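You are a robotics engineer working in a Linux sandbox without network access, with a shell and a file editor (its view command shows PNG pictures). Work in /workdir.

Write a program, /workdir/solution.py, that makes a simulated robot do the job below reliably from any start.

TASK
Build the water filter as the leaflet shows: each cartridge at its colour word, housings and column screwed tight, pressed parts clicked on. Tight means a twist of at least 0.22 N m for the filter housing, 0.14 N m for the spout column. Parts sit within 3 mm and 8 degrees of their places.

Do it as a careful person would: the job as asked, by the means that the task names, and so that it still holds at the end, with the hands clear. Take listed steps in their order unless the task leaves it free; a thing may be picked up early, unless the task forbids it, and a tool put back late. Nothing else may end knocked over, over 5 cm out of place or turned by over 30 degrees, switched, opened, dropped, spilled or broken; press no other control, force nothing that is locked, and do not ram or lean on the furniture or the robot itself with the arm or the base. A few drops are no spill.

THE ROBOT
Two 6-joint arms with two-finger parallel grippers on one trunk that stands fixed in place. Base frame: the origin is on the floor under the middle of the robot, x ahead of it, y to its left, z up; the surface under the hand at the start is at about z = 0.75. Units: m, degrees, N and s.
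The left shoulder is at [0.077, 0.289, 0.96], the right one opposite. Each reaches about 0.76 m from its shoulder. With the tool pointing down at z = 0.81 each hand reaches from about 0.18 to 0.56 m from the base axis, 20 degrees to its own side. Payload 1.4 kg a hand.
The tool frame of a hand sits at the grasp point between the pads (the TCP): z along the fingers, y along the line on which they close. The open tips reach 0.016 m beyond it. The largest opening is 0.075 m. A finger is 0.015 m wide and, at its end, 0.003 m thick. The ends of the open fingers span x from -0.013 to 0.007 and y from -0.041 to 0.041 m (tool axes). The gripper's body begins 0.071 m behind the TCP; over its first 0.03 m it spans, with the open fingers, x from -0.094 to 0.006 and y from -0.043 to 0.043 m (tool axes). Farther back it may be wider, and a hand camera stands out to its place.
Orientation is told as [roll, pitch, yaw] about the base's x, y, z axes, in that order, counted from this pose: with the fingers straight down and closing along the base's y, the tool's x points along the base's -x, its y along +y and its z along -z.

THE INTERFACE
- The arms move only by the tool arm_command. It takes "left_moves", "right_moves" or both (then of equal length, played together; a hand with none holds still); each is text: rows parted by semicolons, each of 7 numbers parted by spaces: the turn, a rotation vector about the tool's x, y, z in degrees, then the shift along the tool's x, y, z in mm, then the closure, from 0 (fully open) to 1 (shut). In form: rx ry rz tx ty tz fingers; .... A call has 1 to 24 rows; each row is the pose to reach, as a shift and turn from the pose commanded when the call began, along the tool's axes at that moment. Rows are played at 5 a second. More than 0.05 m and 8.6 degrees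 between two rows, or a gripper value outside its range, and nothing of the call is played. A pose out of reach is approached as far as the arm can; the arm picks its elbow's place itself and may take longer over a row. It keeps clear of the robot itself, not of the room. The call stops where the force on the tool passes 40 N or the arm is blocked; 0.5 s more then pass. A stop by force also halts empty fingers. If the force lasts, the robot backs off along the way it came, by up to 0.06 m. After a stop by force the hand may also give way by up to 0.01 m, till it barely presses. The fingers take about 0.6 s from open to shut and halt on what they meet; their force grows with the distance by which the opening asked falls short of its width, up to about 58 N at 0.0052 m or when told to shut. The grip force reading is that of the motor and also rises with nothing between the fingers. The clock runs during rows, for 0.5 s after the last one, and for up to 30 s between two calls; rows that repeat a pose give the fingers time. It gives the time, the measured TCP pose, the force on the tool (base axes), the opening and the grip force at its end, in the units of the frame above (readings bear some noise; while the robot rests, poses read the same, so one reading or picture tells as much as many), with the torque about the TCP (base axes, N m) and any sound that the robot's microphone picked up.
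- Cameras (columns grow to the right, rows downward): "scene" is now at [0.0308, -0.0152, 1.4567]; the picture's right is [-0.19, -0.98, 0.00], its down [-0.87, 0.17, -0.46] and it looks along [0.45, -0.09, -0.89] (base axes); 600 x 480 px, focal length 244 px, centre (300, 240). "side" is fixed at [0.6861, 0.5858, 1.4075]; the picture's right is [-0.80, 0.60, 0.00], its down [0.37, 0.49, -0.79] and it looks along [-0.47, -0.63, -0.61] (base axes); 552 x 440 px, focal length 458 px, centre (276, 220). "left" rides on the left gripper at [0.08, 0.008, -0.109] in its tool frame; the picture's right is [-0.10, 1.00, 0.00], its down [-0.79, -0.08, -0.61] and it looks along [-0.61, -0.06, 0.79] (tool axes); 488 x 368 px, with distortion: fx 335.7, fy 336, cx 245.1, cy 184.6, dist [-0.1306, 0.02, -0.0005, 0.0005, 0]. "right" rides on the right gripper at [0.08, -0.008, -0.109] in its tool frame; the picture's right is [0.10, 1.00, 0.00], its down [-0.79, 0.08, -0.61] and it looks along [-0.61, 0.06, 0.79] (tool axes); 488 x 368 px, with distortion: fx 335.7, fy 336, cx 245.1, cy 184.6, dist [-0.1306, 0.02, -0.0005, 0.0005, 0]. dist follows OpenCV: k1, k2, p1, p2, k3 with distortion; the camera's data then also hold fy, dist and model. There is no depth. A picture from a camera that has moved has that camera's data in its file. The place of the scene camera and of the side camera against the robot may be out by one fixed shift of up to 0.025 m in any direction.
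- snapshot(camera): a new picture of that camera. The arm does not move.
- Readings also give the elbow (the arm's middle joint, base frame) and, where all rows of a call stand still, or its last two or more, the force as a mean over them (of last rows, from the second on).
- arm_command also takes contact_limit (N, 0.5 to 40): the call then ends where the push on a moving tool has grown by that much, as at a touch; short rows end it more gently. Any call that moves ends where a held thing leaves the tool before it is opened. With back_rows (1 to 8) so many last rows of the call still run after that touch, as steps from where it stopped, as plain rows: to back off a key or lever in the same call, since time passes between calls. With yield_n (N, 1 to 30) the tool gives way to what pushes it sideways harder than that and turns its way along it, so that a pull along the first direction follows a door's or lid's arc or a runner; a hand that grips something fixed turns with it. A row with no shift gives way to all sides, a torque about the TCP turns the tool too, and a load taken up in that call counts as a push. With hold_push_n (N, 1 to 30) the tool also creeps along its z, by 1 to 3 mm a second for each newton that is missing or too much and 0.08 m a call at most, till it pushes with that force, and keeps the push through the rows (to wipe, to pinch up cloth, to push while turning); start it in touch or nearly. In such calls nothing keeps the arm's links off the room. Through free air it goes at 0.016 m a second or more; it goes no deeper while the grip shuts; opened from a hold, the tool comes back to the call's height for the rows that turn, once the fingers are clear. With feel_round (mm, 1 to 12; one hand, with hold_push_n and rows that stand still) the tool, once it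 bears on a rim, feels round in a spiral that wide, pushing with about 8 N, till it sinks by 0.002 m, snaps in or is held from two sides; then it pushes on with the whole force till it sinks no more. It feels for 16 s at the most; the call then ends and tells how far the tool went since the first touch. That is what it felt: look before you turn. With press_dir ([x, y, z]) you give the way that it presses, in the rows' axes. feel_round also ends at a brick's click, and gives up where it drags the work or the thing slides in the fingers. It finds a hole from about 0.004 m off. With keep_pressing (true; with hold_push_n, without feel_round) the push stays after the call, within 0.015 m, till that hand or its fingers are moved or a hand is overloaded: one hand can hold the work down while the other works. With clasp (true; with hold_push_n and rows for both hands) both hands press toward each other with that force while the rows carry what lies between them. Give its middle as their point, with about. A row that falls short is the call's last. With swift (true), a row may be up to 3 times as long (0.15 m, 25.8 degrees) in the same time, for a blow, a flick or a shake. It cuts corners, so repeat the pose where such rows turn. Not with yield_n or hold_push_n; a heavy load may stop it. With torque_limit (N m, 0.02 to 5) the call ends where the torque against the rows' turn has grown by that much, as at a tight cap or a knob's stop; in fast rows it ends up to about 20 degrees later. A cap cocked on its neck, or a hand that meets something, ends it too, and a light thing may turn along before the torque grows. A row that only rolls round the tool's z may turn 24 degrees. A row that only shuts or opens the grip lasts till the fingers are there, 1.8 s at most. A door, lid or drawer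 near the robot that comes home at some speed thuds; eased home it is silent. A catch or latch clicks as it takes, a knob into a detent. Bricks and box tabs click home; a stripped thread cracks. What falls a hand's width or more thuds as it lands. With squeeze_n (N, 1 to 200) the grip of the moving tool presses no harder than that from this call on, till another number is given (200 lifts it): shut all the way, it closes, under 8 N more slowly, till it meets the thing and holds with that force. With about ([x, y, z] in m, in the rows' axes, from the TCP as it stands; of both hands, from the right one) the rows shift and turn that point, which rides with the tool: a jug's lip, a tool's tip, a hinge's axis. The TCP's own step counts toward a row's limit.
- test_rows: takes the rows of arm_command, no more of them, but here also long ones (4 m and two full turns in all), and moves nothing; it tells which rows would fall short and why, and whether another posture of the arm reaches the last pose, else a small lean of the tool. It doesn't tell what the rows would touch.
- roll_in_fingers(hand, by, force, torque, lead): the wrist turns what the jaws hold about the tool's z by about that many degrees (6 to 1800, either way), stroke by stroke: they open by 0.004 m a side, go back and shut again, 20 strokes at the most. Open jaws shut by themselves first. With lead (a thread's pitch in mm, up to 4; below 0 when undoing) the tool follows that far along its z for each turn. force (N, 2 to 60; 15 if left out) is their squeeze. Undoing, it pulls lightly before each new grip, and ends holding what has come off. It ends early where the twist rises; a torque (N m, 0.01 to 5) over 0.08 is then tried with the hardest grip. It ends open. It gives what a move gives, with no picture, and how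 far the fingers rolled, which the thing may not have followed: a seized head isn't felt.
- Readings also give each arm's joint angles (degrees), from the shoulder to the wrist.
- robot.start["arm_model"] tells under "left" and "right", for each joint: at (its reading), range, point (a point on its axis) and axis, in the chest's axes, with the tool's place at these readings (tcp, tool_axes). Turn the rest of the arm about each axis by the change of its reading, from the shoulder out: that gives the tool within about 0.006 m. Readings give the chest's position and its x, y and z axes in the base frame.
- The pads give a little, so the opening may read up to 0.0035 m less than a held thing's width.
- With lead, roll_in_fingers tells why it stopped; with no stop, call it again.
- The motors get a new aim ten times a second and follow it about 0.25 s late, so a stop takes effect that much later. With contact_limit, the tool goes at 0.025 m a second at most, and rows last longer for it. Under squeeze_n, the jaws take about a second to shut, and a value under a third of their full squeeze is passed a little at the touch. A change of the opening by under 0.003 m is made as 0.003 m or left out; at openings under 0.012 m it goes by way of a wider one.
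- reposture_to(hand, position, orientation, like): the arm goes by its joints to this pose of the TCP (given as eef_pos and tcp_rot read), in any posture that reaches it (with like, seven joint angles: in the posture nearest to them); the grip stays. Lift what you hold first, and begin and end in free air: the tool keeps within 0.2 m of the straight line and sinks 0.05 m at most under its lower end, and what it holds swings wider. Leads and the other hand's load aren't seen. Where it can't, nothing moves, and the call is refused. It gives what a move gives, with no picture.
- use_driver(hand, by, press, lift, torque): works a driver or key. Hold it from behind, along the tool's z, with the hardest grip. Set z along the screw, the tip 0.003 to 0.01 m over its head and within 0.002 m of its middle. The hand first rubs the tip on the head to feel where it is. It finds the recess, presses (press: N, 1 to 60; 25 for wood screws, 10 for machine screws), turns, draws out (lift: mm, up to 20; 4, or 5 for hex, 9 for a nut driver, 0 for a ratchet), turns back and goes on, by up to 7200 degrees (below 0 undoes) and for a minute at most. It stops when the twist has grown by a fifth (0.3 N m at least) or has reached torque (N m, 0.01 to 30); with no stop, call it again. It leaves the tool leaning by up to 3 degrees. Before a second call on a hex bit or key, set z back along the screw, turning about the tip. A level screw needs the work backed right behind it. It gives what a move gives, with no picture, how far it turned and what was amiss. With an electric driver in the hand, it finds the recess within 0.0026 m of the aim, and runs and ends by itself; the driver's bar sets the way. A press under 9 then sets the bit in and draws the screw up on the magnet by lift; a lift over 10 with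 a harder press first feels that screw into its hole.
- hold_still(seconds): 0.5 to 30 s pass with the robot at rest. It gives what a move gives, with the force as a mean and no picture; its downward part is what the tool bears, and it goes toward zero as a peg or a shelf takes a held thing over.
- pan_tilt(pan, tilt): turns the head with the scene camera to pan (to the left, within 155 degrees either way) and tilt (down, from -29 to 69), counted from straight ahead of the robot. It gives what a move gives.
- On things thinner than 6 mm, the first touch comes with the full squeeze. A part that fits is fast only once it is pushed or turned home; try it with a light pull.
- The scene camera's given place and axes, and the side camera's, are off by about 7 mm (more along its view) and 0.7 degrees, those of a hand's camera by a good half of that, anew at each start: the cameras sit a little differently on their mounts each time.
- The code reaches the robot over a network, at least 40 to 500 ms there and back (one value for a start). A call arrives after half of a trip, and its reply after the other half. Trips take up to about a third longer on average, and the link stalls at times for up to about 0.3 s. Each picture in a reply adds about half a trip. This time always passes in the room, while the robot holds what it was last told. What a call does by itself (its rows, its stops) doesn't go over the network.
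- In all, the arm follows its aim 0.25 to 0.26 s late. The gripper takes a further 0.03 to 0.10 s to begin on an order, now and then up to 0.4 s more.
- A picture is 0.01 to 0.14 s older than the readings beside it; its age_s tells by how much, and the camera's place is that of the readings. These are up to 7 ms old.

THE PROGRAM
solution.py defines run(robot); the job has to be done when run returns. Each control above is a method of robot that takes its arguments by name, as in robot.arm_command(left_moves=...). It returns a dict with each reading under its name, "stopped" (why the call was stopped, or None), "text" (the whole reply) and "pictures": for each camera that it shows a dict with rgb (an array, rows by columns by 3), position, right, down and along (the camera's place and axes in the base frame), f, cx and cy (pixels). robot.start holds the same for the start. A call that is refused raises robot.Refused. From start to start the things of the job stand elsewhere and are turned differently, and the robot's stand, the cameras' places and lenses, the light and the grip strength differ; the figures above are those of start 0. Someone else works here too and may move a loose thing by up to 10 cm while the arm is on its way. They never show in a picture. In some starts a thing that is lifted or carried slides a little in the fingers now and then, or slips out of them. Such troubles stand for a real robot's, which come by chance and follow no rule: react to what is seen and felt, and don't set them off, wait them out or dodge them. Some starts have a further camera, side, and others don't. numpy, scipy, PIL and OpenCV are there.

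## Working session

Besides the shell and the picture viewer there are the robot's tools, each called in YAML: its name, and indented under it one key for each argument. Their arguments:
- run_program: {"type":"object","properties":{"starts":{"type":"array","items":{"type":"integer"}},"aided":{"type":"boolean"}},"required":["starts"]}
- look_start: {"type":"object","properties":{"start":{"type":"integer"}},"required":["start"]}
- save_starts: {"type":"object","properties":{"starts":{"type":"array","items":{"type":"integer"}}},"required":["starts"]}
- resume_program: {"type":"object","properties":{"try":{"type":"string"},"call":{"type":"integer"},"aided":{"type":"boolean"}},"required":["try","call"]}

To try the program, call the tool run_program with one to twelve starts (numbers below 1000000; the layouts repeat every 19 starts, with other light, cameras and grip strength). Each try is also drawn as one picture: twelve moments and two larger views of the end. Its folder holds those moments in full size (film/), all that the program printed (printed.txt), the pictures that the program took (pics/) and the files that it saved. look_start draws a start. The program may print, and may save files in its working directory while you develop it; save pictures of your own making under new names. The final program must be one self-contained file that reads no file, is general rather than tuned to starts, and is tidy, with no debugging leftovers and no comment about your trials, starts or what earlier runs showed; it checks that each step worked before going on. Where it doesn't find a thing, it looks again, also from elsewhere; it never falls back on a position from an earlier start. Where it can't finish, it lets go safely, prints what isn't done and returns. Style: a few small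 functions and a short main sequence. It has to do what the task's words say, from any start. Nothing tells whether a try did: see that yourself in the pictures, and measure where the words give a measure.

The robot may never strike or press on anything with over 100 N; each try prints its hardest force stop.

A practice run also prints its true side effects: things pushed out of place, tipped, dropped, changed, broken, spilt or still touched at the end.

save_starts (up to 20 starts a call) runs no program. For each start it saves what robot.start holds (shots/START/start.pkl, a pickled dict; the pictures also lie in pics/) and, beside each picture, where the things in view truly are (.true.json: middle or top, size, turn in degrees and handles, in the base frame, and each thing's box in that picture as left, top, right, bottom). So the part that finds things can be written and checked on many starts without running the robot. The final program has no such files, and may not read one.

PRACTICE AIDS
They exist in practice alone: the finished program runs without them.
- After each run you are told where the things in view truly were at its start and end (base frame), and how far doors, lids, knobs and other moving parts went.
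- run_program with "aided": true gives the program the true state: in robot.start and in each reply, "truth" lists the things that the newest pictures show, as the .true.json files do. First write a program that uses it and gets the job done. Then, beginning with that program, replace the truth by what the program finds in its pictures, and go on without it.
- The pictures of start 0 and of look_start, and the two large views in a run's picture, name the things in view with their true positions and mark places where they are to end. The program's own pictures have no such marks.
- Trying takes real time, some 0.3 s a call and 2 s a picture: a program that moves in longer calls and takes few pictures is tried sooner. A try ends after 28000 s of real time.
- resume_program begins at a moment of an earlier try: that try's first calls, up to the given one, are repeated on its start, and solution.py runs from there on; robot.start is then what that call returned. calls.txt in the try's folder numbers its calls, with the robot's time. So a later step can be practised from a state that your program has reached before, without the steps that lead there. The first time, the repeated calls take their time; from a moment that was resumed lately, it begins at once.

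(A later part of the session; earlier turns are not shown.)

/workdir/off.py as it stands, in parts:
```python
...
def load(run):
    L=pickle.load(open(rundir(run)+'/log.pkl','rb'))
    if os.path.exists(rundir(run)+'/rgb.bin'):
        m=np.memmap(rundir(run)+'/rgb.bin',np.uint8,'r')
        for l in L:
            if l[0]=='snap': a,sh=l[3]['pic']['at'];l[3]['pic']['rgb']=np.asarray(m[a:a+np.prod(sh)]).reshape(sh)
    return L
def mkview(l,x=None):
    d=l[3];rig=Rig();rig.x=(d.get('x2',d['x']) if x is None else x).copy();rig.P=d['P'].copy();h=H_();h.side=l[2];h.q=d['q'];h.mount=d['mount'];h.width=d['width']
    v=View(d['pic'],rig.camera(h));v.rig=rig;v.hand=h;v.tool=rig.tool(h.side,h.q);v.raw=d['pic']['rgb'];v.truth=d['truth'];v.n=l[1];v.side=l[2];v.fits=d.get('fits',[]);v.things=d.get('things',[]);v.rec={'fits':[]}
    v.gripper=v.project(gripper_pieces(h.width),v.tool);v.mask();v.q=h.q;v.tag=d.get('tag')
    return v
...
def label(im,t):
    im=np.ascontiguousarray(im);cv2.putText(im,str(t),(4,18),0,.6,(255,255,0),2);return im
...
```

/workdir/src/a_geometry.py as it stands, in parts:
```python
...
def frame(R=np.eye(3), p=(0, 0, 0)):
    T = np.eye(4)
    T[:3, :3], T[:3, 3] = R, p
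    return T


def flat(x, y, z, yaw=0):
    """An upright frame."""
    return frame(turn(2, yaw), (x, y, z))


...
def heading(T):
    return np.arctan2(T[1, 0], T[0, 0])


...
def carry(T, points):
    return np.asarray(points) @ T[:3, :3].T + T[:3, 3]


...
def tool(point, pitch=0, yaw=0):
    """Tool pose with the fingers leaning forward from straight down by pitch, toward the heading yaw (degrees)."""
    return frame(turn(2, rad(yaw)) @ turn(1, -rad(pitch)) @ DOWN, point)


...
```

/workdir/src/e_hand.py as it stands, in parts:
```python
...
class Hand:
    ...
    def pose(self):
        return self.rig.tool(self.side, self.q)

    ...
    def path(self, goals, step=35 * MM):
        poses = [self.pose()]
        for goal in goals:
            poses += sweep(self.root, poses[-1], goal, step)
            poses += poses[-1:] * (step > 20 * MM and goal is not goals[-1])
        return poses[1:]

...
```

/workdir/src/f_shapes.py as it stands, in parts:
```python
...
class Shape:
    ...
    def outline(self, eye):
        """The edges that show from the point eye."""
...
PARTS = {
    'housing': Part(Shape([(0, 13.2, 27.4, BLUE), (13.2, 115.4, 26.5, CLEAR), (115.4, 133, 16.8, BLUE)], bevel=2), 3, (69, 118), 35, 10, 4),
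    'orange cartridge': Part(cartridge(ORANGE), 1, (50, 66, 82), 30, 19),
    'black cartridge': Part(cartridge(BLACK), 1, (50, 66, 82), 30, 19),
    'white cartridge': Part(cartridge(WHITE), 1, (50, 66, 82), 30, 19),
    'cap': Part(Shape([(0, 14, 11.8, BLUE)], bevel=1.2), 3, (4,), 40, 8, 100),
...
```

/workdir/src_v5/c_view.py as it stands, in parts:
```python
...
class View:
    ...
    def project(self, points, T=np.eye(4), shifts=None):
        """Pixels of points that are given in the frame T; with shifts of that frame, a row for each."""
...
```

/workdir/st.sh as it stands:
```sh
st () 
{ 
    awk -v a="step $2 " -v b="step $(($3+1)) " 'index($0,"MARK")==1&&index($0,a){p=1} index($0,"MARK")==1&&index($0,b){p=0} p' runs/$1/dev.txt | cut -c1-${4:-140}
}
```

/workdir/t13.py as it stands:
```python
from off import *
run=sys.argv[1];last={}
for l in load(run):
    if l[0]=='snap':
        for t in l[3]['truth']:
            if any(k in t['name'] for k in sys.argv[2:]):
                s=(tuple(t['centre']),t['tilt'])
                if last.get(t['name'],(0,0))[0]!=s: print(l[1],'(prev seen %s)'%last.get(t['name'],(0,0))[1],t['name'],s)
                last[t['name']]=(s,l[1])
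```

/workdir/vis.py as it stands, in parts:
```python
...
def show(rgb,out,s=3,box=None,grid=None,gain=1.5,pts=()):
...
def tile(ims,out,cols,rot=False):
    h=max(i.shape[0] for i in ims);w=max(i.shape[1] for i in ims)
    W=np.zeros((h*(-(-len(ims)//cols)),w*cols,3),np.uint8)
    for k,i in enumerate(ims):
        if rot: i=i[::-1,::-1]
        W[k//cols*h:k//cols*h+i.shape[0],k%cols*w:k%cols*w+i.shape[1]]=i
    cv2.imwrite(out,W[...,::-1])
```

run_program:
  starts: [107,111,106,100,102,114,115,117,127,129]
  aided: true

```text
start 107: the program ran to its end; ended at 2014 s after 1029 calls; force stops 0; side effects: none; picture: runs/028_start107/film.png
truly, at the start (base frame, m): filter base middle [0.455, -0.044, 0.776], turned -90.0 degrees; housing seal middle [0.461, -0.219, 0.761], turned 163.0 degrees; sediment cartridge middle [0.424, 0.25, 0.808], turned -90.0 degrees; cartridge cap middle [0.329, 0.34, 0.761], turned -90.0 degrees; housing seal middle [0.521, -0.334, 0.763], turned 119.0 degrees; carbon cartridge middle [0.425, 0.16, 0.808], turned -90.0 degrees; cartridge cap middle [0.329, 0.25, 0.761], turned -90.0 degrees; housing seal middle [0.48, -0.428, 0.762], turned -9.0 degrees; mineral cartridge middle [0.424, 0.34, 0.808], turned -90.0 degrees; cartridge cap middle [0.33, 0.16, 0.761], turned -90.0 degrees; inlet strainer middle [0.305, -0.235, 0.764], turned -90.0 degrees; flow limiter middle [0.4, -0.235, 0.764], turned -90.0 degrees; filter housing middle [0.461, 0.484, 0.816], turned 84.0 degrees; filter housing middle [0.524, 0.251, 0.82], turned -90.0 degrees; filter housing middle [0.525, 0.161, 0.82], turned -90.0 degrees; inlet elbow middle [0.313, -0.3, 0.772], turned -90.0 degrees
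truly, at the end (base frame, m): filter base middle [0.45, -0.043, 0.776], turned -88.0 degrees; housing seal middle [0.475, -0.124, 0.782], turned 104.0 degrees; sediment cartridge middle [0.47, 0.04, 0.834], turned -114.0 degrees; cartridge cap middle [0.47, 0.04, 0.887], turned -131.0 degrees; housing seal middle [0.473, -0.043, 0.782], turned -134.0 degrees; carbon cartridge middle [0.472, -0.042, 0.834], turned -109.0 degrees; cartridge cap middle [0.472, -0.042, 0.887], turned -106.0 degrees; housing seal middle [0.47, 0.039, 0.782], turned 93.0 degrees; mineral cartridge middle [0.475, -0.125, 0.834], turned -141.0 degrees; cartridge cap middle [0.475, -0.125, 0.887], turned -126.0 degrees; flow limiter middle [0.409, -0.086, 0.79], turned -69.0 degrees; filter housing middle [0.47, 0.039, 0.851], turned 23.0 degrees; filter housing middle [0.473, -0.043, 0.851], turned -123.0 degrees; filter housing middle [0.475, -0.125, 0.851], turned -67.0 degrees; inlet elbow middle [0.401, -0.005, 0.799], turned -75.0 degrees; spout column middle [0.418, -0.285, 0.79], turned -106.0 degrees
Stopped: no elbow was found. Not mounted: elbow, column, knob, spout

start 111: the program ran to its end; ended at 1799 s after 974 calls; force stops 0; side effects: none; picture: runs/028_start111/film.png
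truly, at the start (base frame, m): filter base middle [0.462, -0.044, 0.776], turned -88.0 degrees; housing seal middle [0.505, -0.245, 0.763], turned -90.0 degrees; sediment cartridge middle [0.393, 0.251, 0.808], turned -2.0 degrees; cartridge cap middle [0.3, 0.159, 0.761], turned -2.0 degrees; housing seal middle [0.495, -0.332, 0.763], turned 86.0 degrees; carbon cartridge middle [0.483, 0.248, 0.808], turned -2.0 degrees; cartridge cap middle [0.39, 0.156, 0.761], turned -2.0 degrees; housing seal middle [0.474, -0.431, 0.761], turned -176.0 degrees; mineral cartridge middle [0.303, 0.254, 0.808], turned -2.0 degrees; cartridge cap middle [0.48, 0.153, 0.761], turned -2.0 degrees; inlet strainer middle [0.305, -0.235, 0.764], turned -90.0 degrees; flow limiter middle [0.4, -0.235, 0.764], turned -90.0 degrees; filter housing middle [0.307, 0.354, 0.82], turned -2.0 degrees; filter housing middle [0.625, 0.292, 0.816], turned 99.0 degrees; filter housing middle [0.487, 0.348, 0.82], turned -2.0 degrees; inlet elbow middle [0.313, -0.3, 0.772], turned -90.0 degrees
truly, at the end (base frame, m): filter base middle [0.462, -0.043, 0.776], turned -88.0 degrees; housing seal middle [0.488, -0.124, 0.782], turned -127.0 degrees; sediment cartridge middle [0.483, 0.039, 0.834], turned -26.0 degrees; cartridge cap middle [0.483, 0.039, 0.887], turned 8.0 degrees; housing seal middle [0.484, -0.043, 0.782], turned -174.0 degrees; carbon cartridge middle [0.485, -0.042, 0.834], turned -31.0 degrees; cartridge cap middle [0.484, -0.042, 0.887], turned -19.0 degrees; housing seal middle [0.483, 0.039, 0.782], turned -61.0 degrees; mineral cartridge middle [0.488, -0.125, 0.834], turned -98.0 degrees; cartridge cap middle [0.488, -0.125, 0.887], turned -26.0 degrees; inlet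 strainer middle [0.42, -0.004, 0.79], turned -73.0 degrees; flow limiter middle [0.422, -0.086, 0.79], turned -54.0 degrees; filter housing middle [0.482, 0.039, 0.851], turned -41.0 degrees; filter housing middle [0.488, -0.125, 0.851], turned 25.0 degrees; filter housing middle [0.485, -0.043, 0.851], turned -61.0 degrees; inlet elbow middle [0.413, -0.004, 0.799], turned -89.0 degrees

start 106: the program ran to its end; ended at 912 s after 444 calls; force stops 0; side effects: none; picture: runs/028_start106/film.png
truly, at the start (base frame, m): filter base middle [0.35, -0.04, 0.776], turned -90.0 degrees; housing seal middle [0.425, -0.246, 0.764], turned -168.0 degrees; sediment cartridge middle [0.268, 0.252, 0.808], turned -91.0 degrees; cartridge cap middle [0.175, 0.344, 0.761], turned -91.0 degrees; housing seal middle [0.405, -0.335, 0.763], turned -90.0 degrees; carbon cartridge middle [0.266, 0.162, 0.808], turned -91.0 degrees; cartridge cap middle [0.173, 0.255, 0.761], turned -91.0 degrees; housing seal middle [0.438, -0.418, 0.764], turned 46.0 degrees; mineral cartridge middle [0.27, 0.342, 0.808], turned -91.0 degrees; cartridge cap middle [0.171, 0.165, 0.761], turned -91.0 degrees; inlet strainer middle [0.205, -0.235, 0.764], turned -90.0 degrees; flow limiter middle [0.3, -0.235, 0.764], turned -90.0 degrees; filter housing middle [0.487, 0.331, 0.816], turned -117.0 degrees; filter housing middle [0.368, 0.25, 0.82], turned -91.0 degrees; filter housing middle [0.366, 0.16, 0.82], turned -91.0 degrees; inlet elbow middle [0.213, -0.3, 0.772], turned -90.0 degrees
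truly, at the end (base frame, m): filter base middle [0.342, -0.044, 0.776], turned -94.0 degrees; housing seal middle [0.359, -0.127, 0.782], turned 155.0 degrees; sediment cartridge middle [0.268, 0.252, 0.808], turned -91.0 degrees; cartridge cap middle [0.175, 0.344, 0.761], turned -91.0 degrees; housing seal middle [0.375, -0.121, 0.793], turned 23.0 degrees; carbon cartridge middle [0.266, 0.162, 0.808], turned -91.0 degrees; cartridge cap middle [0.173, 0.255, 0.761], turned -91.0 degrees; housing seal middle [0.364, -0.045, 0.79], turned 164.0 degrees; mineral cartridge middle [0.27, 0.342, 0.808], turned -91.0 degrees; cartridge cap middle [0.171, 0.165, 0.761], turned -91.0 degrees; inlet strainer middle [0.205, -0.235, 0.764], turned -90.0 degrees; flow limiter middle [0.3, -0.235, 0.764], turned -90.0 degrees; filter housing middle [0.487, 0.331, 0.816], turned -117.0 degrees; filter housing middle [0.368, 0.25, 0.82], turned -91.0 degrees; filter housing middle [0.366, 0.16, 0.82], turned -91.0 degrees; inlet elbow middle [0.213, -0.3, 0.772], turned -90.0 degrees
Stopped: no seal was found. Not mounted: seal, orange cartridge, black cartridge, white cartridge, cap, cap, cap, housing, housing, housing, strainer, limiter, elbow, column, knob, spout

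start 100: the program ran to its end; ended at 1547 s after 795 calls; force stops 0; side effects: none; picture: runs/028_start100/film.png
truly, at the start (base frame, m): filter base middle [0.387, -0.032, 0.776], turned 3.0 degrees; housing seal middle [0.378, -0.204, 0.76], turned 30.0 degrees; sediment cartridge middle [0.3, 0.303, 0.808], turned -93.0 degrees; cartridge cap middle [0.21, 0.398, 0.761], turned -93.0 degrees; housing seal middle [0.405, -0.285, 0.763], turned -90.0 degrees; carbon cartridge middle [0.296, 0.213, 0.808], turned -93.0 degrees; cartridge cap middle [0.205, 0.308, 0.761], turned -93.0 degrees; housing seal middle [0.405, -0.375, 0.763], turned -90.0 degrees; mineral cartridge middle [0.305, 0.393, 0.808], turned -93.0 degrees; cartridge cap middle [0.201, 0.218, 0.761], turned -93.0 degrees; inlet strainer middle [0.205, -0.185, 0.764], turned -90.0 degrees; flow limiter middle [0.3, -0.185, 0.764], turned -90.0 degrees; filter housing middle [0.428, 0.479, 0.816], turned -66.0 degrees; filter housing middle [0.4, 0.298, 0.82], turned -93.0 degrees; filter housing middle [0.395, 0.208, 0.82], turned -93.0 degrees; inlet elbow middle [0.213, -0.25, 0.772], turned -90.0 degrees
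truly, at the end (base frame, m): filter base middle [0.382, -0.03, 0.776], turned 3.0 degrees; housing seal middle [0.299, -0.012, 0.782], turned 4.0 degrees; sediment cartridge middle [0.299, -0.012, 0.834], turned -146.0 degrees; cartridge cap middle [0.462, -0.003, 0.887], turned 168.0 degrees; housing seal middle [0.381, -0.008, 0.782], turned 21.0 degrees; carbon cartridge middle [0.38, -0.007, 0.834], turned -116.0 degrees; cartridge cap middle [0.38, -0.007, 0.887], turned 175.0 degrees; housing seal middle [0.462, -0.003, 0.782], turned 13.0 degrees; mineral cartridge middle [0.462, -0.003, 0.834], turned -150.0 degrees; cartridge cap middle [0.298, -0.011, 0.887], turned -161.0 degrees; flow limiter middle [0.426, -0.068, 0.79], turned 22.0 degrees; filter housing middle [0.462, -0.003, 0.851], turned -112.0 degrees; filter housing middle [0.38, -0.007, 0.851], turned -128.0 degrees; filter housing middle [0.298, -0.012, 0.851], turned -139.0 degrees; inlet elbow middle [0.344, -0.081, 0.799], turned 10.0 degrees; spout column middle [0.314, -0.233, 0.769], turned -67.0 degrees
Stopped: the fingers missed the column. Not mounted: column, knob, spout

start 102: the program ran to its end; ended at 1513 s after 774 calls; force stops 0; side effects: none; picture: runs/028_start102/film.png
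truly, at the start (base frame, m): filter base middle [0.552, -0.147, 0.776], turned -89.0 degrees; housing seal middle [0.623, -0.35, 0.762], turned 33.0 degrees; sediment cartridge middle [0.492, 0.163, 0.808], turned -95.0 degrees; cartridge cap middle [0.406, 0.262, 0.761], turned -95.0 degrees; housing seal middle [0.605, -0.435, 0.763], turned -90.0 degrees; carbon cartridge middle [0.484, 0.074, 0.808], turned -95.0 degrees; cartridge cap middle [0.398, 0.172, 0.761], turned -95.0 degrees; housing seal middle [0.645, -0.523, 0.764], turned 17.0 degrees; mineral cartridge middle [0.501, 0.253, 0.808], turned -95.0 degrees; cartridge cap middle [0.389, 0.083, 0.761], turned -95.0 degrees; inlet strainer middle [0.405, -0.335, 0.764], turned -90.0 degrees; flow limiter middle [0.5, -0.335, 0.764], turned -90.0 degrees; filter housing middle [0.712, 0.237, 0.816], turned 32.0 degrees; filter housing middle [0.592, 0.222, 0.82], turned -106.0 degrees; filter housing middle [0.583, 0.064, 0.82], turned -95.0 degrees; inlet elbow middle [0.413, -0.4, 0.772], turned -90.0 degrees
truly, at the end (base frame, m): filter base middle [0.541, -0.143, 0.776], turned -84.0 degrees; housing seal middle [0.564, -0.142, 0.782], turned 110.0 degrees; sediment cartridge middle [0.556, -0.06, 0.834], turned -113.0 degrees; cartridge cap middle [0.556, -0.059, 0.887], turned -125.0 degrees; housing seal middle [0.572, -0.222, 0.782], turned 2.0 degrees; carbon cartridge middle [0.564, -0.141, 0.834], turned -119.0 degrees; cartridge cap middle [0.564, -0.141, 0.887], turned -132.0 degrees; housing seal middle [0.556, -0.06, 0.782], turned -130.0 degrees; mineral cartridge middle [0.573, -0.222, 0.834], turned -154.0 degrees; cartridge cap middle [0.572, -0.222, 0.887], turned -137.0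 degrees; filter housing middle [0.556, -0.06, 0.851], turned 6.0 degrees; filter housing middle [0.564, -0.141, 0.851], turned -159.0 degrees; filter housing middle [0.572, -0.223, 0.851], turned -102.0 degrees; inlet elbow middle [0.489, -0.107, 0.799], turned -89.0 degrees; spout column middle [0.504, -0.188, 0.817], turned -46.0 degrees; swivel spout middle [0.475, -0.191, 0.885], turned -84.0 degrees

start 114: the program ran to its end; ended at 1800 s after 724 calls; force stops 0; side effects: none; picture: runs/028_start114/film.png
truly, at the start (base frame, m): filter base middle [0.35, -0.09, 0.776], turned -90.0 degrees; housing seal middle [0.384, -0.272, 0.76], turned 130.0 degrees; sediment cartridge middle [0.3, 0.205, 0.808], turned -90.0 degrees; cartridge cap middle [0.205, 0.295, 0.761], turned -90.0 degrees; housing seal middle [0.411, -0.383, 0.763], turned -91.0 degrees; carbon cartridge middle [0.3, 0.115, 0.808], turned -90.0 degrees; cartridge cap middle [0.205, 0.205, 0.761], turned -90.0 degrees; housing seal middle [0.384, -0.475, 0.762], turned -113.0 degrees; mineral cartridge middle [0.3, 0.295, 0.808], turned -90.0 degrees; cartridge cap middle [0.205, 0.115, 0.761], turned -90.0 degrees; inlet strainer middle [0.213, -0.28, 0.764], turned -91.0 degrees; flow limiter middle [0.308, -0.281, 0.764], turned -91.0 degrees; filter housing middle [0.425, 0.299, 0.82], turned -15.0 degrees; filter housing middle [0.519, 0.199, 0.816], turned 158.0 degrees; filter housing middle [0.4, 0.115, 0.82], turned -90.0 degrees; inlet elbow middle [0.22, -0.345, 0.772], turned -91.0 degrees
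truly, at the end (base frame, m): filter base middle [0.347, -0.092, 0.776], turned -90.0 degrees; housing seal middle [0.37, -0.174, 0.782], turned 74.0 degrees; sediment cartridge middle [0.37, -0.01, 0.834], turned -113.0 degrees; cartridge cap middle [0.37, -0.01, 0.887], turned -25.0 degrees; housing seal middle [0.371, -0.092, 0.782], turned 23.0 degrees; carbon cartridge middle [0.37, -0.093, 0.834], turned -112.0 degrees; cartridge cap middle [0.369, -0.093, 0.887], turned -177.0 degrees; housing seal middle [0.37, -0.01, 0.782], turned 5.0 degrees; mineral cartridge middle [0.37, -0.174, 0.834], turned -179.0 degrees; cartridge cap middle [0.371, -0.174, 0.887], turned -123.0 degrees; flow limiter middle [0.307, -0.133, 0.79], turned -2.0 degrees; filter housing middle [0.37, -0.01, 0.851], turned -69.0 degrees; filter housing middle [0.37, -0.092, 0.851], turned 102.0 degrees; filter housing middle [0.37, -0.174, 0.851], turned -97.0 degrees; inlet elbow middle [0.3, -0.054, 0.799], turned -66.0 degrees; spout column middle [0.306, -0.133, 0.817], turned -39.0 degrees

start 115: the program ran to its end; ended at 1676 s after 748 calls; force stops 0; side effects: none; picture: runs/028_start115/film.png
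truly, at the start (base frame, m): filter base middle [0.55, -0.14, 0.776], turned -90.0 degrees; housing seal middle [0.59, -0.348, 0.763], turned -91.0 degrees; sediment cartridge middle [0.49, 0.153, 0.808], turned -88.0 degrees; cartridge cap middle [0.392, 0.239, 0.761], turned -88.0 degrees; housing seal middle [0.664, -0.197, 0.752], turned 16.0 degrees; carbon cartridge middle [0.493, 0.063, 0.808], turned -88.0 degrees; cartridge cap middle [0.395, 0.149, 0.761], turned -88.0 degrees; housing seal middle [0.586, -0.528, 0.763], turned -91.0 degrees; mineral cartridge middle [0.486, 0.243, 0.808], turned -88.0 degrees; cartridge cap middle [0.398, 0.059, 0.761], turned -88.0 degrees; inlet strainer middle [0.391, -0.334, 0.764], turned -91.0 degrees; flow limiter middle [0.486, -0.336, 0.764], turned -91.0 degrees; filter housing middle [0.609, 0.269, 0.82], turned -164.0 degrees; filter housing middle [0.59, 0.157, 0.82], turned -88.0 degrees; filter housing middle [0.593, 0.067, 0.82], turned -88.0 degrees; inlet elbow middle [0.397, -0.399, 0.772], turned -91.0 degrees
truly, at the end (base frame, m): filter base middle [0.544, -0.14, 0.776], turned -90.0 degrees; housing seal middle [0.566, -0.222, 0.782], turned -17.0 degrees; sediment cartridge middle [0.566, -0.058, 0.834], turned -107.0 degrees; cartridge cap middle [0.567, -0.058, 0.887], turned -117.0 degrees; housing seal middle [0.566, -0.059, 0.782], turned 15.0 degrees; carbon cartridge middle [0.567, -0.14, 0.834], turned -109.0 degrees; cartridge cap middle [0.566, -0.14, 0.887], turned -123.0 degrees; housing seal middle [0.566, -0.14, 0.782], turned -9.0 degrees; mineral cartridge middle [0.567, -0.222, 0.834], turned -126.0 degrees; cartridge cap middle [0.566, -0.222, 0.887], turned -123.0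 degrees; inlet strainer middle [0.503, -0.099, 0.79], turned -60.0 degrees; flow limiter middle [0.502, -0.181, 0.79], turned -85.0 degrees; filter housing middle [0.566, -0.058, 0.851], turned 168.0 degrees; filter housing middle [0.567, -0.14, 0.851], turned -103.0 degrees; filter housing middle [0.567, -0.222, 0.851], turned -113.0 degrees; inlet elbow middle [0.495, -0.1, 0.799], turned -83.0 degrees

start 117: the program ran to its end; ended at 1455 s after 675 calls; force stops 0; side effects: none; picture: runs/028_start117/film.png
truly, at the start (base frame, m): filter base middle [0.45, -0.09, 0.776], turned -90.0 degrees; housing seal middle [0.505, -0.295, 0.763], turned -90.0 degrees; sediment cartridge middle [0.4, 0.254, 0.808], turned 175.0 degrees; cartridge cap middle [0.328, 0.313, 0.761], turned -94.0 degrees; housing seal middle [0.505, -0.385, 0.763], turned -90.0 degrees; carbon cartridge middle [0.41, 0.126, 0.808], turned -94.0 degrees; cartridge cap middle [0.322, 0.223, 0.761], turned -94.0 degrees; housing seal middle [0.518, -0.474, 0.763], turned -113.0 degrees; mineral cartridge middle [0.423, 0.306, 0.808], turned -94.0 degrees; cartridge cap middle [0.315, 0.133, 0.761], turned -94.0 degrees; inlet strainer middle [0.305, -0.285, 0.764], turned -90.0 degrees; flow limiter middle [0.4, -0.285, 0.764], turned -90.0 degrees; filter housing middle [0.523, 0.299, 0.82], turned -94.0 degrees; filter housing middle [0.516, 0.209, 0.82], turned -94.0 degrees; filter housing middle [0.51, 0.119, 0.82], turned -94.0 degrees; inlet elbow middle [0.313, -0.35, 0.772], turned -90.0 degrees
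truly, at the end (base frame, m): filter base middle [0.446, -0.089, 0.776], turned -89.0 degrees; housing seal middle [0.471, -0.17, 0.782], turned -143.0 degrees; sediment cartridge middle [0.467, -0.006, 0.834], turned 144.0 degrees; cartridge cap middle [0.467, -0.006, 0.887], turned -137.0 degrees; housing seal middle [0.469, -0.088, 0.782], turned 15.0 degrees; carbon cartridge middle [0.469, -0.089, 0.834], turned -135.0 degrees; cartridge cap middle [0.469, -0.088, 0.887], turned -130.0 degrees; housing seal middle [0.467, -0.007, 0.782], turned -13.0 degrees; mineral cartridge middle [0.471, -0.171, 0.834], turned -71.0 degrees; cartridge cap middle [0.472, -0.171, 0.887], turned -136.0 degrees; inlet strainer middle [0.405, -0.048, 0.79], turned -105.0 degrees; flow limiter middle [0.406, -0.131, 0.79], turned -6.0 degrees; filter housing middle [0.468, -0.006, 0.851], turned -148.0 degrees; filter housing middle [0.469, -0.088, 0.851], turned 158.0 degrees; filter housing middle [0.471, -0.17, 0.851], turned -113.0 degrees; inlet elbow middle [0.397, -0.048, 0.799], turned -91.0 degrees

start 127: the program ran to its end; ended at 2009 s after 923 calls; force stops 0; side effects: none; picture: runs/028_start127/film.png
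truly, at the start (base frame, m): filter base middle [0.55, -0.09, 0.776], turned -90.0 degrees; housing seal middle [0.552, -0.286, 0.76], turned -36.0 degrees; sediment cartridge middle [0.5, 0.205, 0.808], turned -90.0 degrees; cartridge cap middle [0.405, 0.295, 0.761], turned -90.0 degrees; housing seal middle [0.589, -0.382, 0.763], turned -90.0 degrees; carbon cartridge middle [0.5, 0.115, 0.808], turned -90.0 degrees; cartridge cap middle [0.405, 0.205, 0.761], turned -90.0 degrees; housing seal middle [0.556, -0.471, 0.762], turned 88.0 degrees; mineral cartridge middle [0.5, 0.295, 0.808], turned -90.0 degrees; cartridge cap middle [0.405, 0.115, 0.761], turned -90.0 degrees; inlet strainer middle [0.39, -0.281, 0.764], turned -90.0 degrees; flow limiter middle [0.485, -0.282, 0.764], turned -90.0 degrees; filter housing middle [0.743, 0.346, 0.816], turned 118.0 degrees; filter housing middle [0.706, 0.204, 0.816], turned 6.0 degrees; filter housing middle [0.6, 0.115, 0.82], turned -90.0 degrees; inlet elbow middle [0.397, -0.346, 0.772], turned -90.0 degrees
truly, at the end (base frame, m): filter base middle [0.541, -0.085, 0.776], turned -89.0 degrees; housing seal middle [0.565, -0.166, 0.782], turned -94.0 degrees; sediment cartridge middle [0.563, -0.002, 0.834], turned -157.0 degrees; cartridge cap middle [0.563, -0.003, 0.887], turned -167.0 degrees; housing seal middle [0.564, -0.084, 0.782], turned -5.0 degrees; carbon cartridge middle [0.564, -0.084, 0.834], turned -126.0 degrees; cartridge cap middle [0.564, -0.084, 0.887], turned -123.0 degrees; housing seal middle [0.562, -0.002, 0.782], turned 174.0 degrees; mineral cartridge middle [0.565, -0.166, 0.834], turned -152.0 degrees; cartridge cap middle [0.565, -0.166, 0.887], turned -152.0 degrees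; inlet strainer middle [0.39, -0.281, 0.764], turned -90.0 degrees; flow limiter middle [0.485, -0.282, 0.764], turned -90.0 degrees; filter housing middle [0.562, -0.002, 0.857], turned 160.0 degrees; filter housing middle [0.564, -0.084, 0.851], turned -18.0 degrees; filter housing middle [0.566, -0.166, 0.851], turned -99.0 degrees; inlet elbow middle [0.397, -0.346, 0.772], turned -90.0 degrees
Stopped: the housing did not come tight. Not mounted: housing, strainer, limiter, elbow, column, knob, spout

start 129: the program ran to its end; ended at 1590 s after 716 calls; force stops 0; side effects: none; picture: runs/028_start129/film.png
truly, at the start (base frame, m): filter base middle [0.4, -0.04, 0.776], turned -90.0 degrees; housing seal middle [0.421, -0.238, 0.763], turned -88.0 degrees; sediment cartridge middle [0.349, 0.255, 0.808], turned -88.0 degrees; cartridge cap middle [0.25, 0.341, 0.761], turned -88.0 degrees; housing seal middle [0.425, -0.328, 0.763], turned -88.0 degrees; carbon cartridge middle [0.353, 0.165, 0.808], turned -88.0 degrees; cartridge cap middle [0.254, 0.251, 0.761], turned -88.0 degrees; housing seal middle [0.428, -0.418, 0.763], turned -88.0 degrees; mineral cartridge middle [0.345, 0.345, 0.808], turned -88.0 degrees; cartridge cap middle [0.258, 0.161, 0.761], turned -88.0 degrees; inlet strainer middle [0.221, -0.235, 0.764], turned -88.0 degrees; flow limiter middle [0.316, -0.231, 0.764], turned -88.0 degrees; filter housing middle [0.421, 0.355, 0.82], turned 141.0 degrees; filter housing middle [0.449, 0.259, 0.82], turned -88.0 degrees; filter housing middle [0.453, 0.169, 0.82], turned -88.0 degrees; inlet elbow middle [0.231, -0.299, 0.772], turned -88.0 degrees
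truly, at the end (base frame, m): filter base middle [0.39, -0.036, 0.776], turned -87.0 degrees; housing seal middle [0.417, -0.116, 0.782], turned -128.0 degrees; sediment cartridge middle [0.408, 0.047, 0.834], turned -115.0 degrees; cartridge cap middle [0.408, 0.047, 0.887], turned 179.0 degrees; housing seal middle [0.413, -0.035, 0.782], turned 9.0 degrees; carbon cartridge middle [0.413, -0.034, 0.834], turned -106.0 degrees; cartridge cap middle [0.413, -0.034, 0.887], turned -122.0 degrees; housing seal middle [0.409, 0.046, 0.782], turned 37.0 degrees; mineral cartridge middle [0.419, -0.117, 0.834], turned -147.0 degrees; cartridge cap middle [0.418, -0.117, 0.887], turned -128.0 degrees; inlet strainer middle [0.348, 0.002, 0.79], turned -31.0 degrees; flow limiter middle [0.352, -0.08, 0.79], turned -46.0 degrees; filter housing middle [0.409, 0.047, 0.851], turned 88.0 degrees; filter housing middle [0.413, -0.035, 0.851], turned -99.0 degrees; filter housing middle [0.418, -0.117, 0.851], turned -75.0 degrees; inlet elbow middle [0.34, 0.002, 0.799], turned -85.0 degrees
```

```bash
cd /workdir; awk '{print $2}' /tmp/mem.txt | sort -n | head -2; awk 'NR%20==0' /tmp/mem.txt | tr '\n' ';'; echo; for d in runs/028_*; do echo "== $d $(tail -1 $d/dev.txt)"; awk '/^MARK/{k=$5} /MISHAP|SLID|NOT THERE|MISSING|Traceback|ROUTE/{print k": "substr($0,3,60)}' $d/dev.txt | uniq -c | tr -s ' ' | tr '\n' ';'; echo; done
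```

```text
1526
1544
11:26:36 1834 3.19 3.25 1.67 1/177 8463;11:33:17 1798 0.68 1.29 1.28 2/178 8585;11:39:57 1976 0.26 0.60 0.95 2/171 8715;11:46:37 2134 0.40 0.46 0.75 2/171 8840;11:53:18 3218 0.08 0.25 0.55 2/140 9016;11:59:58 3600 0.03 0.08 0.36 2/129 9157;
== runs/028_start100 END 795 t=1547 cpu 119 rss 263
 1 8: MISHAP stopped in row 1 (left hand): the held thing left the; 1 8: MISHAP the fingers missed the cap; 1 9: MISHAP the fingers missed the cap; 1 9: NOT THERE; 1 15: MISHAP the fingers missed the elbow; 6 16: MISHAP the fingers missed the column;
== runs/028_start102 END 774 t=1513 cpu 90 rss 268
 1 3: MISHAP the fingers missed the seal; 1 3: NOT THERE; 1 3: MISHAP the fingers missed the seal;
== runs/028_start106 END 444 t=912 cpu 67 rss 271
 1 1: MISHAP the seal did not lie down round its collar; 1 1: MISSING seal 0.06 [ 362.5 -165. 758.7]; 1 1: MISHAP the seal did not lie down round its collar; 1 2: MISSING seal 0.05 [ 290.5 -171. 758.7]; 1 3: MISSING seal 0.05 [ 293.5 -174. 758.7]; 1 3: MISSING seal 0.17 [729.5 52.5 758.7]; 1 3: MISHAP no hand can get at the seal; 1 3: MISSING seal 0.20 [812. 18. 758.7]; 1 3: MISSING seal 0.17 [735.5 28.5 758.7]; 1 3: MISSING seal 0.15 [ 288.5 -166.5 758.7];
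== runs/028_start107 END 1029 t=2014 cpu 114 rss 277
 1 15: MISHAP the elbow was not seen on its seat; 1 15: MISSING elbow 0.12 [325.1 -73.2 753.7]; 1 15: MISSING elbow 0.18 [ 639.5 -346.5 753.7]; 1 15: MISHAP no hand can get at the elbow; 1 15: MISSING elbow 0.18 [ 392. -180. 753.7]; 1 15: MISSING elbow 0.19 [ 639.5 -346.5 753.7]; 1 15: MISHAP no hand can get at the elbow; 1 15: MISSING elbow 0.14 [ 635. -519. 753.7]; 1 15: MISSING elbow 0.15 [183.5 289.5 753.7]; 1 15: MISHAP no hand can get at the elbow; 1 15: MISSING elbow 0.13 [554. -69. 753.7]; 1 15: MISSING elbow 0.15 [ 636.5 -370.5 753.7]; 1 15: MISSING elbow 0.14 [ 639.5 -253.5 753.7];
== runs/028_start111 END 974 t=1798 cpu 87 rss 269
 4 13: MISHAP the strainer did not go in;
== runs/028_start114 END 724 t=1800 cpu 143 rss 263
 1 2: MISHAP stopped in row 2 (right hand): the held thing left th; 1 5: SLID 19.8; 1 15: NOT THERE;
== runs/028_start115 END 748 t=1676 cpu 81 rss 271
 1 2: MISHAP the fingers missed the seal; 1 7: NOT THERE;
== runs/028_start117 END 675 t=1455 cpu 80 rss 269

== runs/028_start127 END 923 t=2009 cpu 88 rss 270
 1 2: MISHAP the seal did not lie down round its collar; 1 3: MISHAP the fingers missed the seal; 1 4: MISHAP stopped in row 4 (left hand): the held thing left the; 1 7: NOT THERE; 2 10: MISHAP the housing did not go in; 1 12: SLID 14.5; 1 12: ROUTE margin -4.0 [array([0.7, 0.3, 1.1]), array([0.5, 0. ,; 6 12: MISHAP the housing did not come tight;
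== runs/028_start129 END 716 t=1589 cpu 82 rss 269
 1 11: SLID 22.0;
```

```bash
cd /workdir; . ./st.sh; st 028_start107 15 15 150 | head -40; echo; st 028_start114 15 15 150; python3 t13.py 028_start114 elbow | tail -12; cat > t33.py <<'E'
from off import *
run=sys.argv[1];last={}
for l in load(run):
    if l[0]=='snap':
        b=[t for t in l[3]['truth'] if t['name']=='filter base']
        for t in l[3]['truth']:
            if any(k in t['name'] for k in sys.argv[2:]):
                s=(tuple(t['centre']),t['yaw'],t['tilt'])
                if last.get(t['name'])!=s: print('#%d'%l[1],t['name'][-7:],s,'base',b and b[0]['yaw'],end='; ')
                last[t['name']]=s
print()
E
for s in 114 107 115 100 102; do python3 t33.py 028_start$s elbow; done
```

```text
MARK 526 t=1061 step 15 elbow cpu 68
  plan elbow [ 321. -304.  754.] 7.3 right direct p41 y30 p41 y32 level 22
    #528 fit elbow  q 0.59 seen 1.00 [ 0.  -0.2 -8.4] [1.  0.9 0.2] z 753.9
  plan elbow [ 322. -304.  754.] 6.8 right direct p41 y-38 p41 y-28 level 22
    #530 fit elbow  q 0.61 seen 1.00 [ 0.1 -0.1  7.1] [ 0.2 -0.5  0.2] z 753.9
    #533 fit elbow  q 0.63 seen 1.00 [ 0.1 -0.1 -8.1] [-0.6  0.3  0.6] z 754.3
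   at grasp [-0.4  0.2  0.   1.   1.5  0.1]
   width 27.3 of 29.0
   lag -3.1
    #538 fit elbow held q 0.73 seen 0.74 [ 0.3 -0.6 -4.1] [-0.4 -0.  -0.7] z 808.1
    #538 fit elbow held q 0.72 seen 0.74 [ 0.5 -0.9 -4.1] [-0.5 -0.1 -0.7] z 808.1
    base True [ 0.1 -0.8 -0.8]
     offset [0. 0.]
     peck tries 2 miss [0.  0.5] depth 0.8
     offset [-1.7  0. ]
     peck tries 1 miss [-0.5  0.3] depth 0.6
     offset [1.7 0. ]
     peck tries 1 miss [ 0.2 -0.6] depth 6.0
    pushed [ 0.1 -0.1 -0.1  1.1 -0.1 -0.2]
    push 8 [0, 0] -0.9  [-0.1, -1.3, 9.0] [-0.01, 0.0, 0.02]
    push 12 [0, 0] -1.8  [-0.9, 0.2, 13.3] [0.02, -0.01, 0.01]
   #552 1106s   {'heard': 'snap'}
    push 16 [0, 0] -3.3 snap [0.4, 0.6, 19.4] [-0.1, 0.04, 0.03]
    eased [ 0.1  0.1 -0.1 -0.5  0.8 -0.6]
    base True [-0.3  1.1  0.8]
    #557 fit elbow  q 0.70 seen 1.00 [-0.  -0.1 13.9] [ 1.  -0.3 -0.1] z 779.9
    base True [-0.2 -0.2 -0.4]
    #559 fit elbow  q 0.63 seen 1.00 [ 0.1 -0.5 13. ] [ 0.5 -0.   0.1] z 780.1
    base True [-0.  -0.1  0.2]
    #561 fit elbow  q 0.64 seen 1.00 [-0.1 -0.8 -7.6] [ 0.5  0.6 -0.4] z 779.6
    base True [ 0.3  0.1 -0.3]
    #563 fit elbow  q 0.66 seen 1.00 [ 0.3 -0.7  8.8] [ 0.2 -0.1 -0. ] z 780.0
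  MISHAP the elbow was not seen on its seat
  MISSING elbow 0.12 [325.1 -73.2 753.7]
  MISSING elbow 0.18 [ 639.5 -346.5  753.7]
  found elbow 0.21 [ 375. -169.  754.] 96
  MISHAP no hand can get at the elbow
  MISSING elbow 0.18 [ 392.  -180.   753.7]
  MISSING elbow 0.19 [ 639.5 -346.5  753.7]
  found elbow 0.21 [ 640. -346.  754.] -132

MARK 519 t=1272 step 15 elbow cpu 84
  plan elbow [ 231. -356.  754.] 22.0 right RELAY p10 y10 p10 y55 level 14
    #522 fit elbow  q 0.16 seen 0.92 [ 0.  -0.  -3.7] [-12.    7.   -0.6] z 753.1
   #523 1293s   {'right hand out of reach, approached as far as the arm can': "row 9 (row 9: the arm would meet the robot's body; short by 0.007 m and
    #524 fit elbow  q 0.04 seen 1.00 [ 0.  -0.   6.4] [ 6.  -1.8  0.3] z 754.0
    #526 fit elbow  q 0.19 seen 1.00 [-0.1 -0.1 -0.9] [ 17.3 -16.2   1.5] z 755.2
    #528 fit elbow  q 0.06 seen 1.00 [-0.  -0.   5.2] [  9.7 -13.    0.1] z 753.8
  NOT THERE
   #529 1311s   {'right hand out of reach, approached as far as the arm can': "row 10 (row 10: the arm would meet the robot's body; short by 0.005 m a
  found elbow 0.49 [ 263. -396.  754.] 180
  plan elbow [ 263. -396.  754.] 21.3 right RELAY p10 y0 p10 y90 level 14
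    #540 fit elbow  q 0.58 seen 1.00 [ 0.  -0.1 -4.6] [-0.4 -0.5 -0.5] z 753.2
    #543 fit elbow  q 0.67 seen 1.00 [-0.1 -0.1 14.1] [-0.1 -0.2 -0.7] z 753.0
   at grasp [ 0.1  0.1 -0.2  0.1 -0.2 -0.4]
   width 27.8 of 29.0
   lag -1.5
    #549 fit elbow held q 0.67 seen 0.71 [-0.  -1.   0.3] [-0.2  1.4 -0.3] z 774.5
    #549 fit elbow held q 0.68 seen 0.71 [-0.  -1.3  0.3] [-0.2  1.5 -0.6] z 774.2
   put down [-0.3 -0.6 -0.2  3.  -0.3 -0.5]
  plan elbow [298. 103. 753.] 15.4 left direct p0 y-75 p0 y-165 level 22
    #557 fit elbow  q 0.61 seen 1.00 [-0.1  0.1 -8.9] [-0.5 -2.1 -0.4] z 753.3
    #560 fit elbow  q 0.66 seen 1.00 [-0.   0.1 -1.3] [-0.2 -0.1 -0.5] z 753.2
   at grasp [ 0.5  0.3 -1.4  0.1 -1.4  0.7]
   width 27.2 of 29.0
   lag 0.8
    #564 fit elbow held q 0.56 seen 0.69 [ -0.7   0.9 -10.4] [ 0.1  0.6 -0.4] z 811.6
    #564 fit elbow held q 0.57 seen 0.68 [-0.9  1.2 -8.6] [ 0.1  0.6 -0.7] z 811.3
    base True [-0.3 -0.4 -0.6]
    #566 fit elbow held q 0.62 seen 0.68 [-0.2  0.3 -8.8] [-0.2 -0.1 -0.7] z 810.8
    #566 fit elbow held q 0.62 seen 0.68 [-0.4  0.8 -6. ] [ 0.4  0.1 -0.3] z 811.1
    base True [ 0.1 -1.5  1.2]
    #568 fit elbow held q 0.66 seen 0.57 [-0.1 -0.2 -0.3] [-0.2 -0.1 -0.1] z 812.7
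    #568 fit elbow held q 0.65 seen 0.57 [-0.2 -0.3 -0.4] [-0.4 -0.2 -0.3] z 812.4
    base True [ 0.3 -0.4 -0.1]
     offset [0. 0.]
     peck tries 3 miss [-0.4  0.4] depth 2.0
     offset [1.7 0. ]
     peck tries 4 miss [-0.8  0.4] depth 1.6
     offset [ 0.8 -1.5]
     peck tries 2 miss [-0.6  0.5] depth 1.9
     offset [0.8 1.5]
     peck tries 2 miss [ 0.3 -0.3] depth 7.5
    pushed [-0.1  0.   0.2  1.1  0.7 -1.3]
    push 8 [0, 0] -2.6  [-1.0, 0.1, 10.4] [0.06, 0.05, -0.02]
    push 12 [0, 0] -3.6  [-1.5, -0.2, 14.5] [0.09, 0.05, -0.03]
   #591 1483s   {'heard': 'snap'}
    push 16 [0, 0] -5.5 snap [-2.3, 0.1, 18.6] [0.12, -0.06, -0.03]
    eased [-0.1  0.2  0.3  0.   0.3 -2.1]
    base False [-0.  0.  0.]
    #596 fit elbow  q 0.51 seen 0.61 [-0.5 -0.1 21.4] [-0.1 -0.9 -0.4] z 779.6
    base True [0.  1.5 0.3]
    #598 fit elbow  q 0.55 seen 1.00 [ 0.1 -0.2 -4.1] [ 0.5 -0.5 -0.2] z 779.8
3 (prev seen 0) inlet elbow ((0.22, -0.345, 0.772), 0)
480 (prev seen 477) inlet elbow ((0.252, -0.387, 0.772), 0)
549 (prev seen 543) inlet elbow ((0.297, 0.106, 0.795), 1)
557 (prev seen 549) inlet elbow ((0.299, 0.103, 0.772), 0)
564 (prev seen 560) inlet elbow ((0.298, -0.051, 0.832), 1)
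566 (prev seen 564) inlet elbow ((0.298, -0.055, 0.832), 1)
568 (prev seen 566) inlet elbow ((0.301, -0.053, 0.834), 1)
596 (prev seen 568) inlet elbow ((0.3, -0.053, 0.799), 0)
622 (prev seen 610) inlet elbow ((0.3, -0.054, 0.799), 0)
#3 t elbow ((0.22, -0.345, 0.772), -91.0, 0) base -90.0; #480 t elbow ((0.252, -0.387, 0.772), -87.0, 0) base -90.0; #549 t elbow ((0.297, 0.106, 0.795), -7.0, 1) base -90.0; #557 t elbow ((0.299, 0.103, 0.772), -7.0, 0) base -90.0; #564 t elbow ((0.298, -0.051, 0.832), -86.0, 1) base -90.0; #566 t elbow ((0.298, -0.055, 0.832), -77.0, 1) base -90.0; #568 t elbow ((0.301, -0.053, 0.834), -67.0, 1) base -90.0; #596 t elbow ((0.3, -0.053, 0.799), -66.0, 0) base -90.0; #622 t elbow ((0.3, -0.054, 0.799), -66.0, 0) base -90.0; 
#3 t elbow ((0.313, -0.3, 0.772), -90.0, 0) base -90.0; #538 t elbow ((0.399, -0.005, 0.828), -79.0, 1) base -88.0; #557 t elbow ((0.401, -0.005, 0.799), -75.0, 0) base -88.0; 
#2 t elbow ((0.397, -0.399, 0.772), -91.0, 0) base -90.0; #615 t elbow ((0.492, -0.101, 0.829), -78.0, 1) base -90.0; #617 t elbow ((0.496, -0.1, 0.831), -84.0, 1) base -90.0; #630 t elbow ((0.496, -0.1, 0.799), -83.0, 0) base -90.0; #655 t elbow ((0.496, -0.101, 0.799), -83.0, 0) base -90.0; #697 t elbow ((0.495, -0.1, 0.799), -83.0, 0) base -90.0; 
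#3 t elbow ((0.213, -0.25, 0.772), -90.0, 0) base 3.0; #635 t elbow ((0.216, -0.253, 0.806), -90.0, 1) base 3.0; #642 t elbow ((0.298, -0.193, 0.772), -44.0, 0) base 3.0; #649 t elbow ((0.34, -0.083, 0.832), -2.0, 0) base 3.0; #651 t elbow ((0.345, -0.08, 0.831), 10.0, 1) base 3.0; #674 t elbow ((0.344, -0.081, 0.799), 10.0, 0) base 3.0; 
#2 t elbow ((0.413, -0.4, 0.772), -90.0, 0) base -89.0; #605 t elbow ((0.488, -0.109, 0.83), -79.0, 0) base -84.0; #607 t elbow ((0.491, -0.107, 0.83), -90.0, 1) base -84.0; #620 t elbow ((0.49, -0.107, 0.799), -89.0, 0) base -84.0; #644 t elbow ((0.489, -0.107, 0.799), -89.0, 0) base -84.0; 
```

```bash
cd /workdir; cat > t34.py <<'E'
from off import *
# elbow data set: views with a fitted elbow and its true heading
def data(runs,kind='elbow'):
    out=[]
    for run in runs:
        L=load(run);byaw=None
        for l in L:
            if l[0]!='snap': continue
            d=l[3];b=[t for t in d['truth'] if t['name']=='filter base'];byaw=b[0]['yaw'] if b else byaw
            f=[f for f in d.get('fits',[]) if f[0]==kind];t=[t for t in d['truth'] if kind in t['name'] and 'column' not in t['name']]
            if not f or not t or f[0][3]<.3: continue
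            v=mkview(l);v.pose=f[0][4];T=f[0][2]
            yaw=rad(t[0]['yaw']-90-byaw)+d['x'][50]
            v.held=abs(norm(v.tool[:3,3]-T[:3,3]))<.04;v.run=run;v.T0=f[0][1];v.T=T;v.Tt=frame(p=T[:3,3])@flat(0,0,0,yaw-heading(T))@frame(T[:3,:3]);out.append(v)
    return out
RUNS=[os.path.basename(d) for d in sorted(glob.glob('runs/028_*'))]+['025_start97','025_start100']
if __name__=='__main__':
    V=data(RUNS);print(len(V));ims=[]
    for v in V[int(sys.argv[1])::int(sys.argv[2])][:15]:
        sh=PARTS['elbow'].shape;m=v.project(np.array([[.008,0,.022]]),v.Tt)[0];h=int(10/norm(v.pose[:3,3]-v.T[:3,3]))
        x0,y0=int(np.clip(m[0]-h,0,488-2*h)),int(np.clip(m[1]-h,0,368-2*h))
        pts=[(v.project(sh.outline(carry(inv(v.Tt),v.pose[:3,3]))[0],v.Tt),(255,255,0))]
        ims.append(label(show(v.raw,None,310/(2*h),box=(x0,y0,x0+2*h,y0+2*h),gain=260/np.percentile(v.raw,97),pts=pts)[::-1,::-1],f'{v.run[-3:]}#{v.n} %.0f'%np.degrees(heading(inv(v.Tt)@v.T))))
    tile(ims,'v/a.png',5)
E
python3 t34.py 0 5
```

```text
64
```

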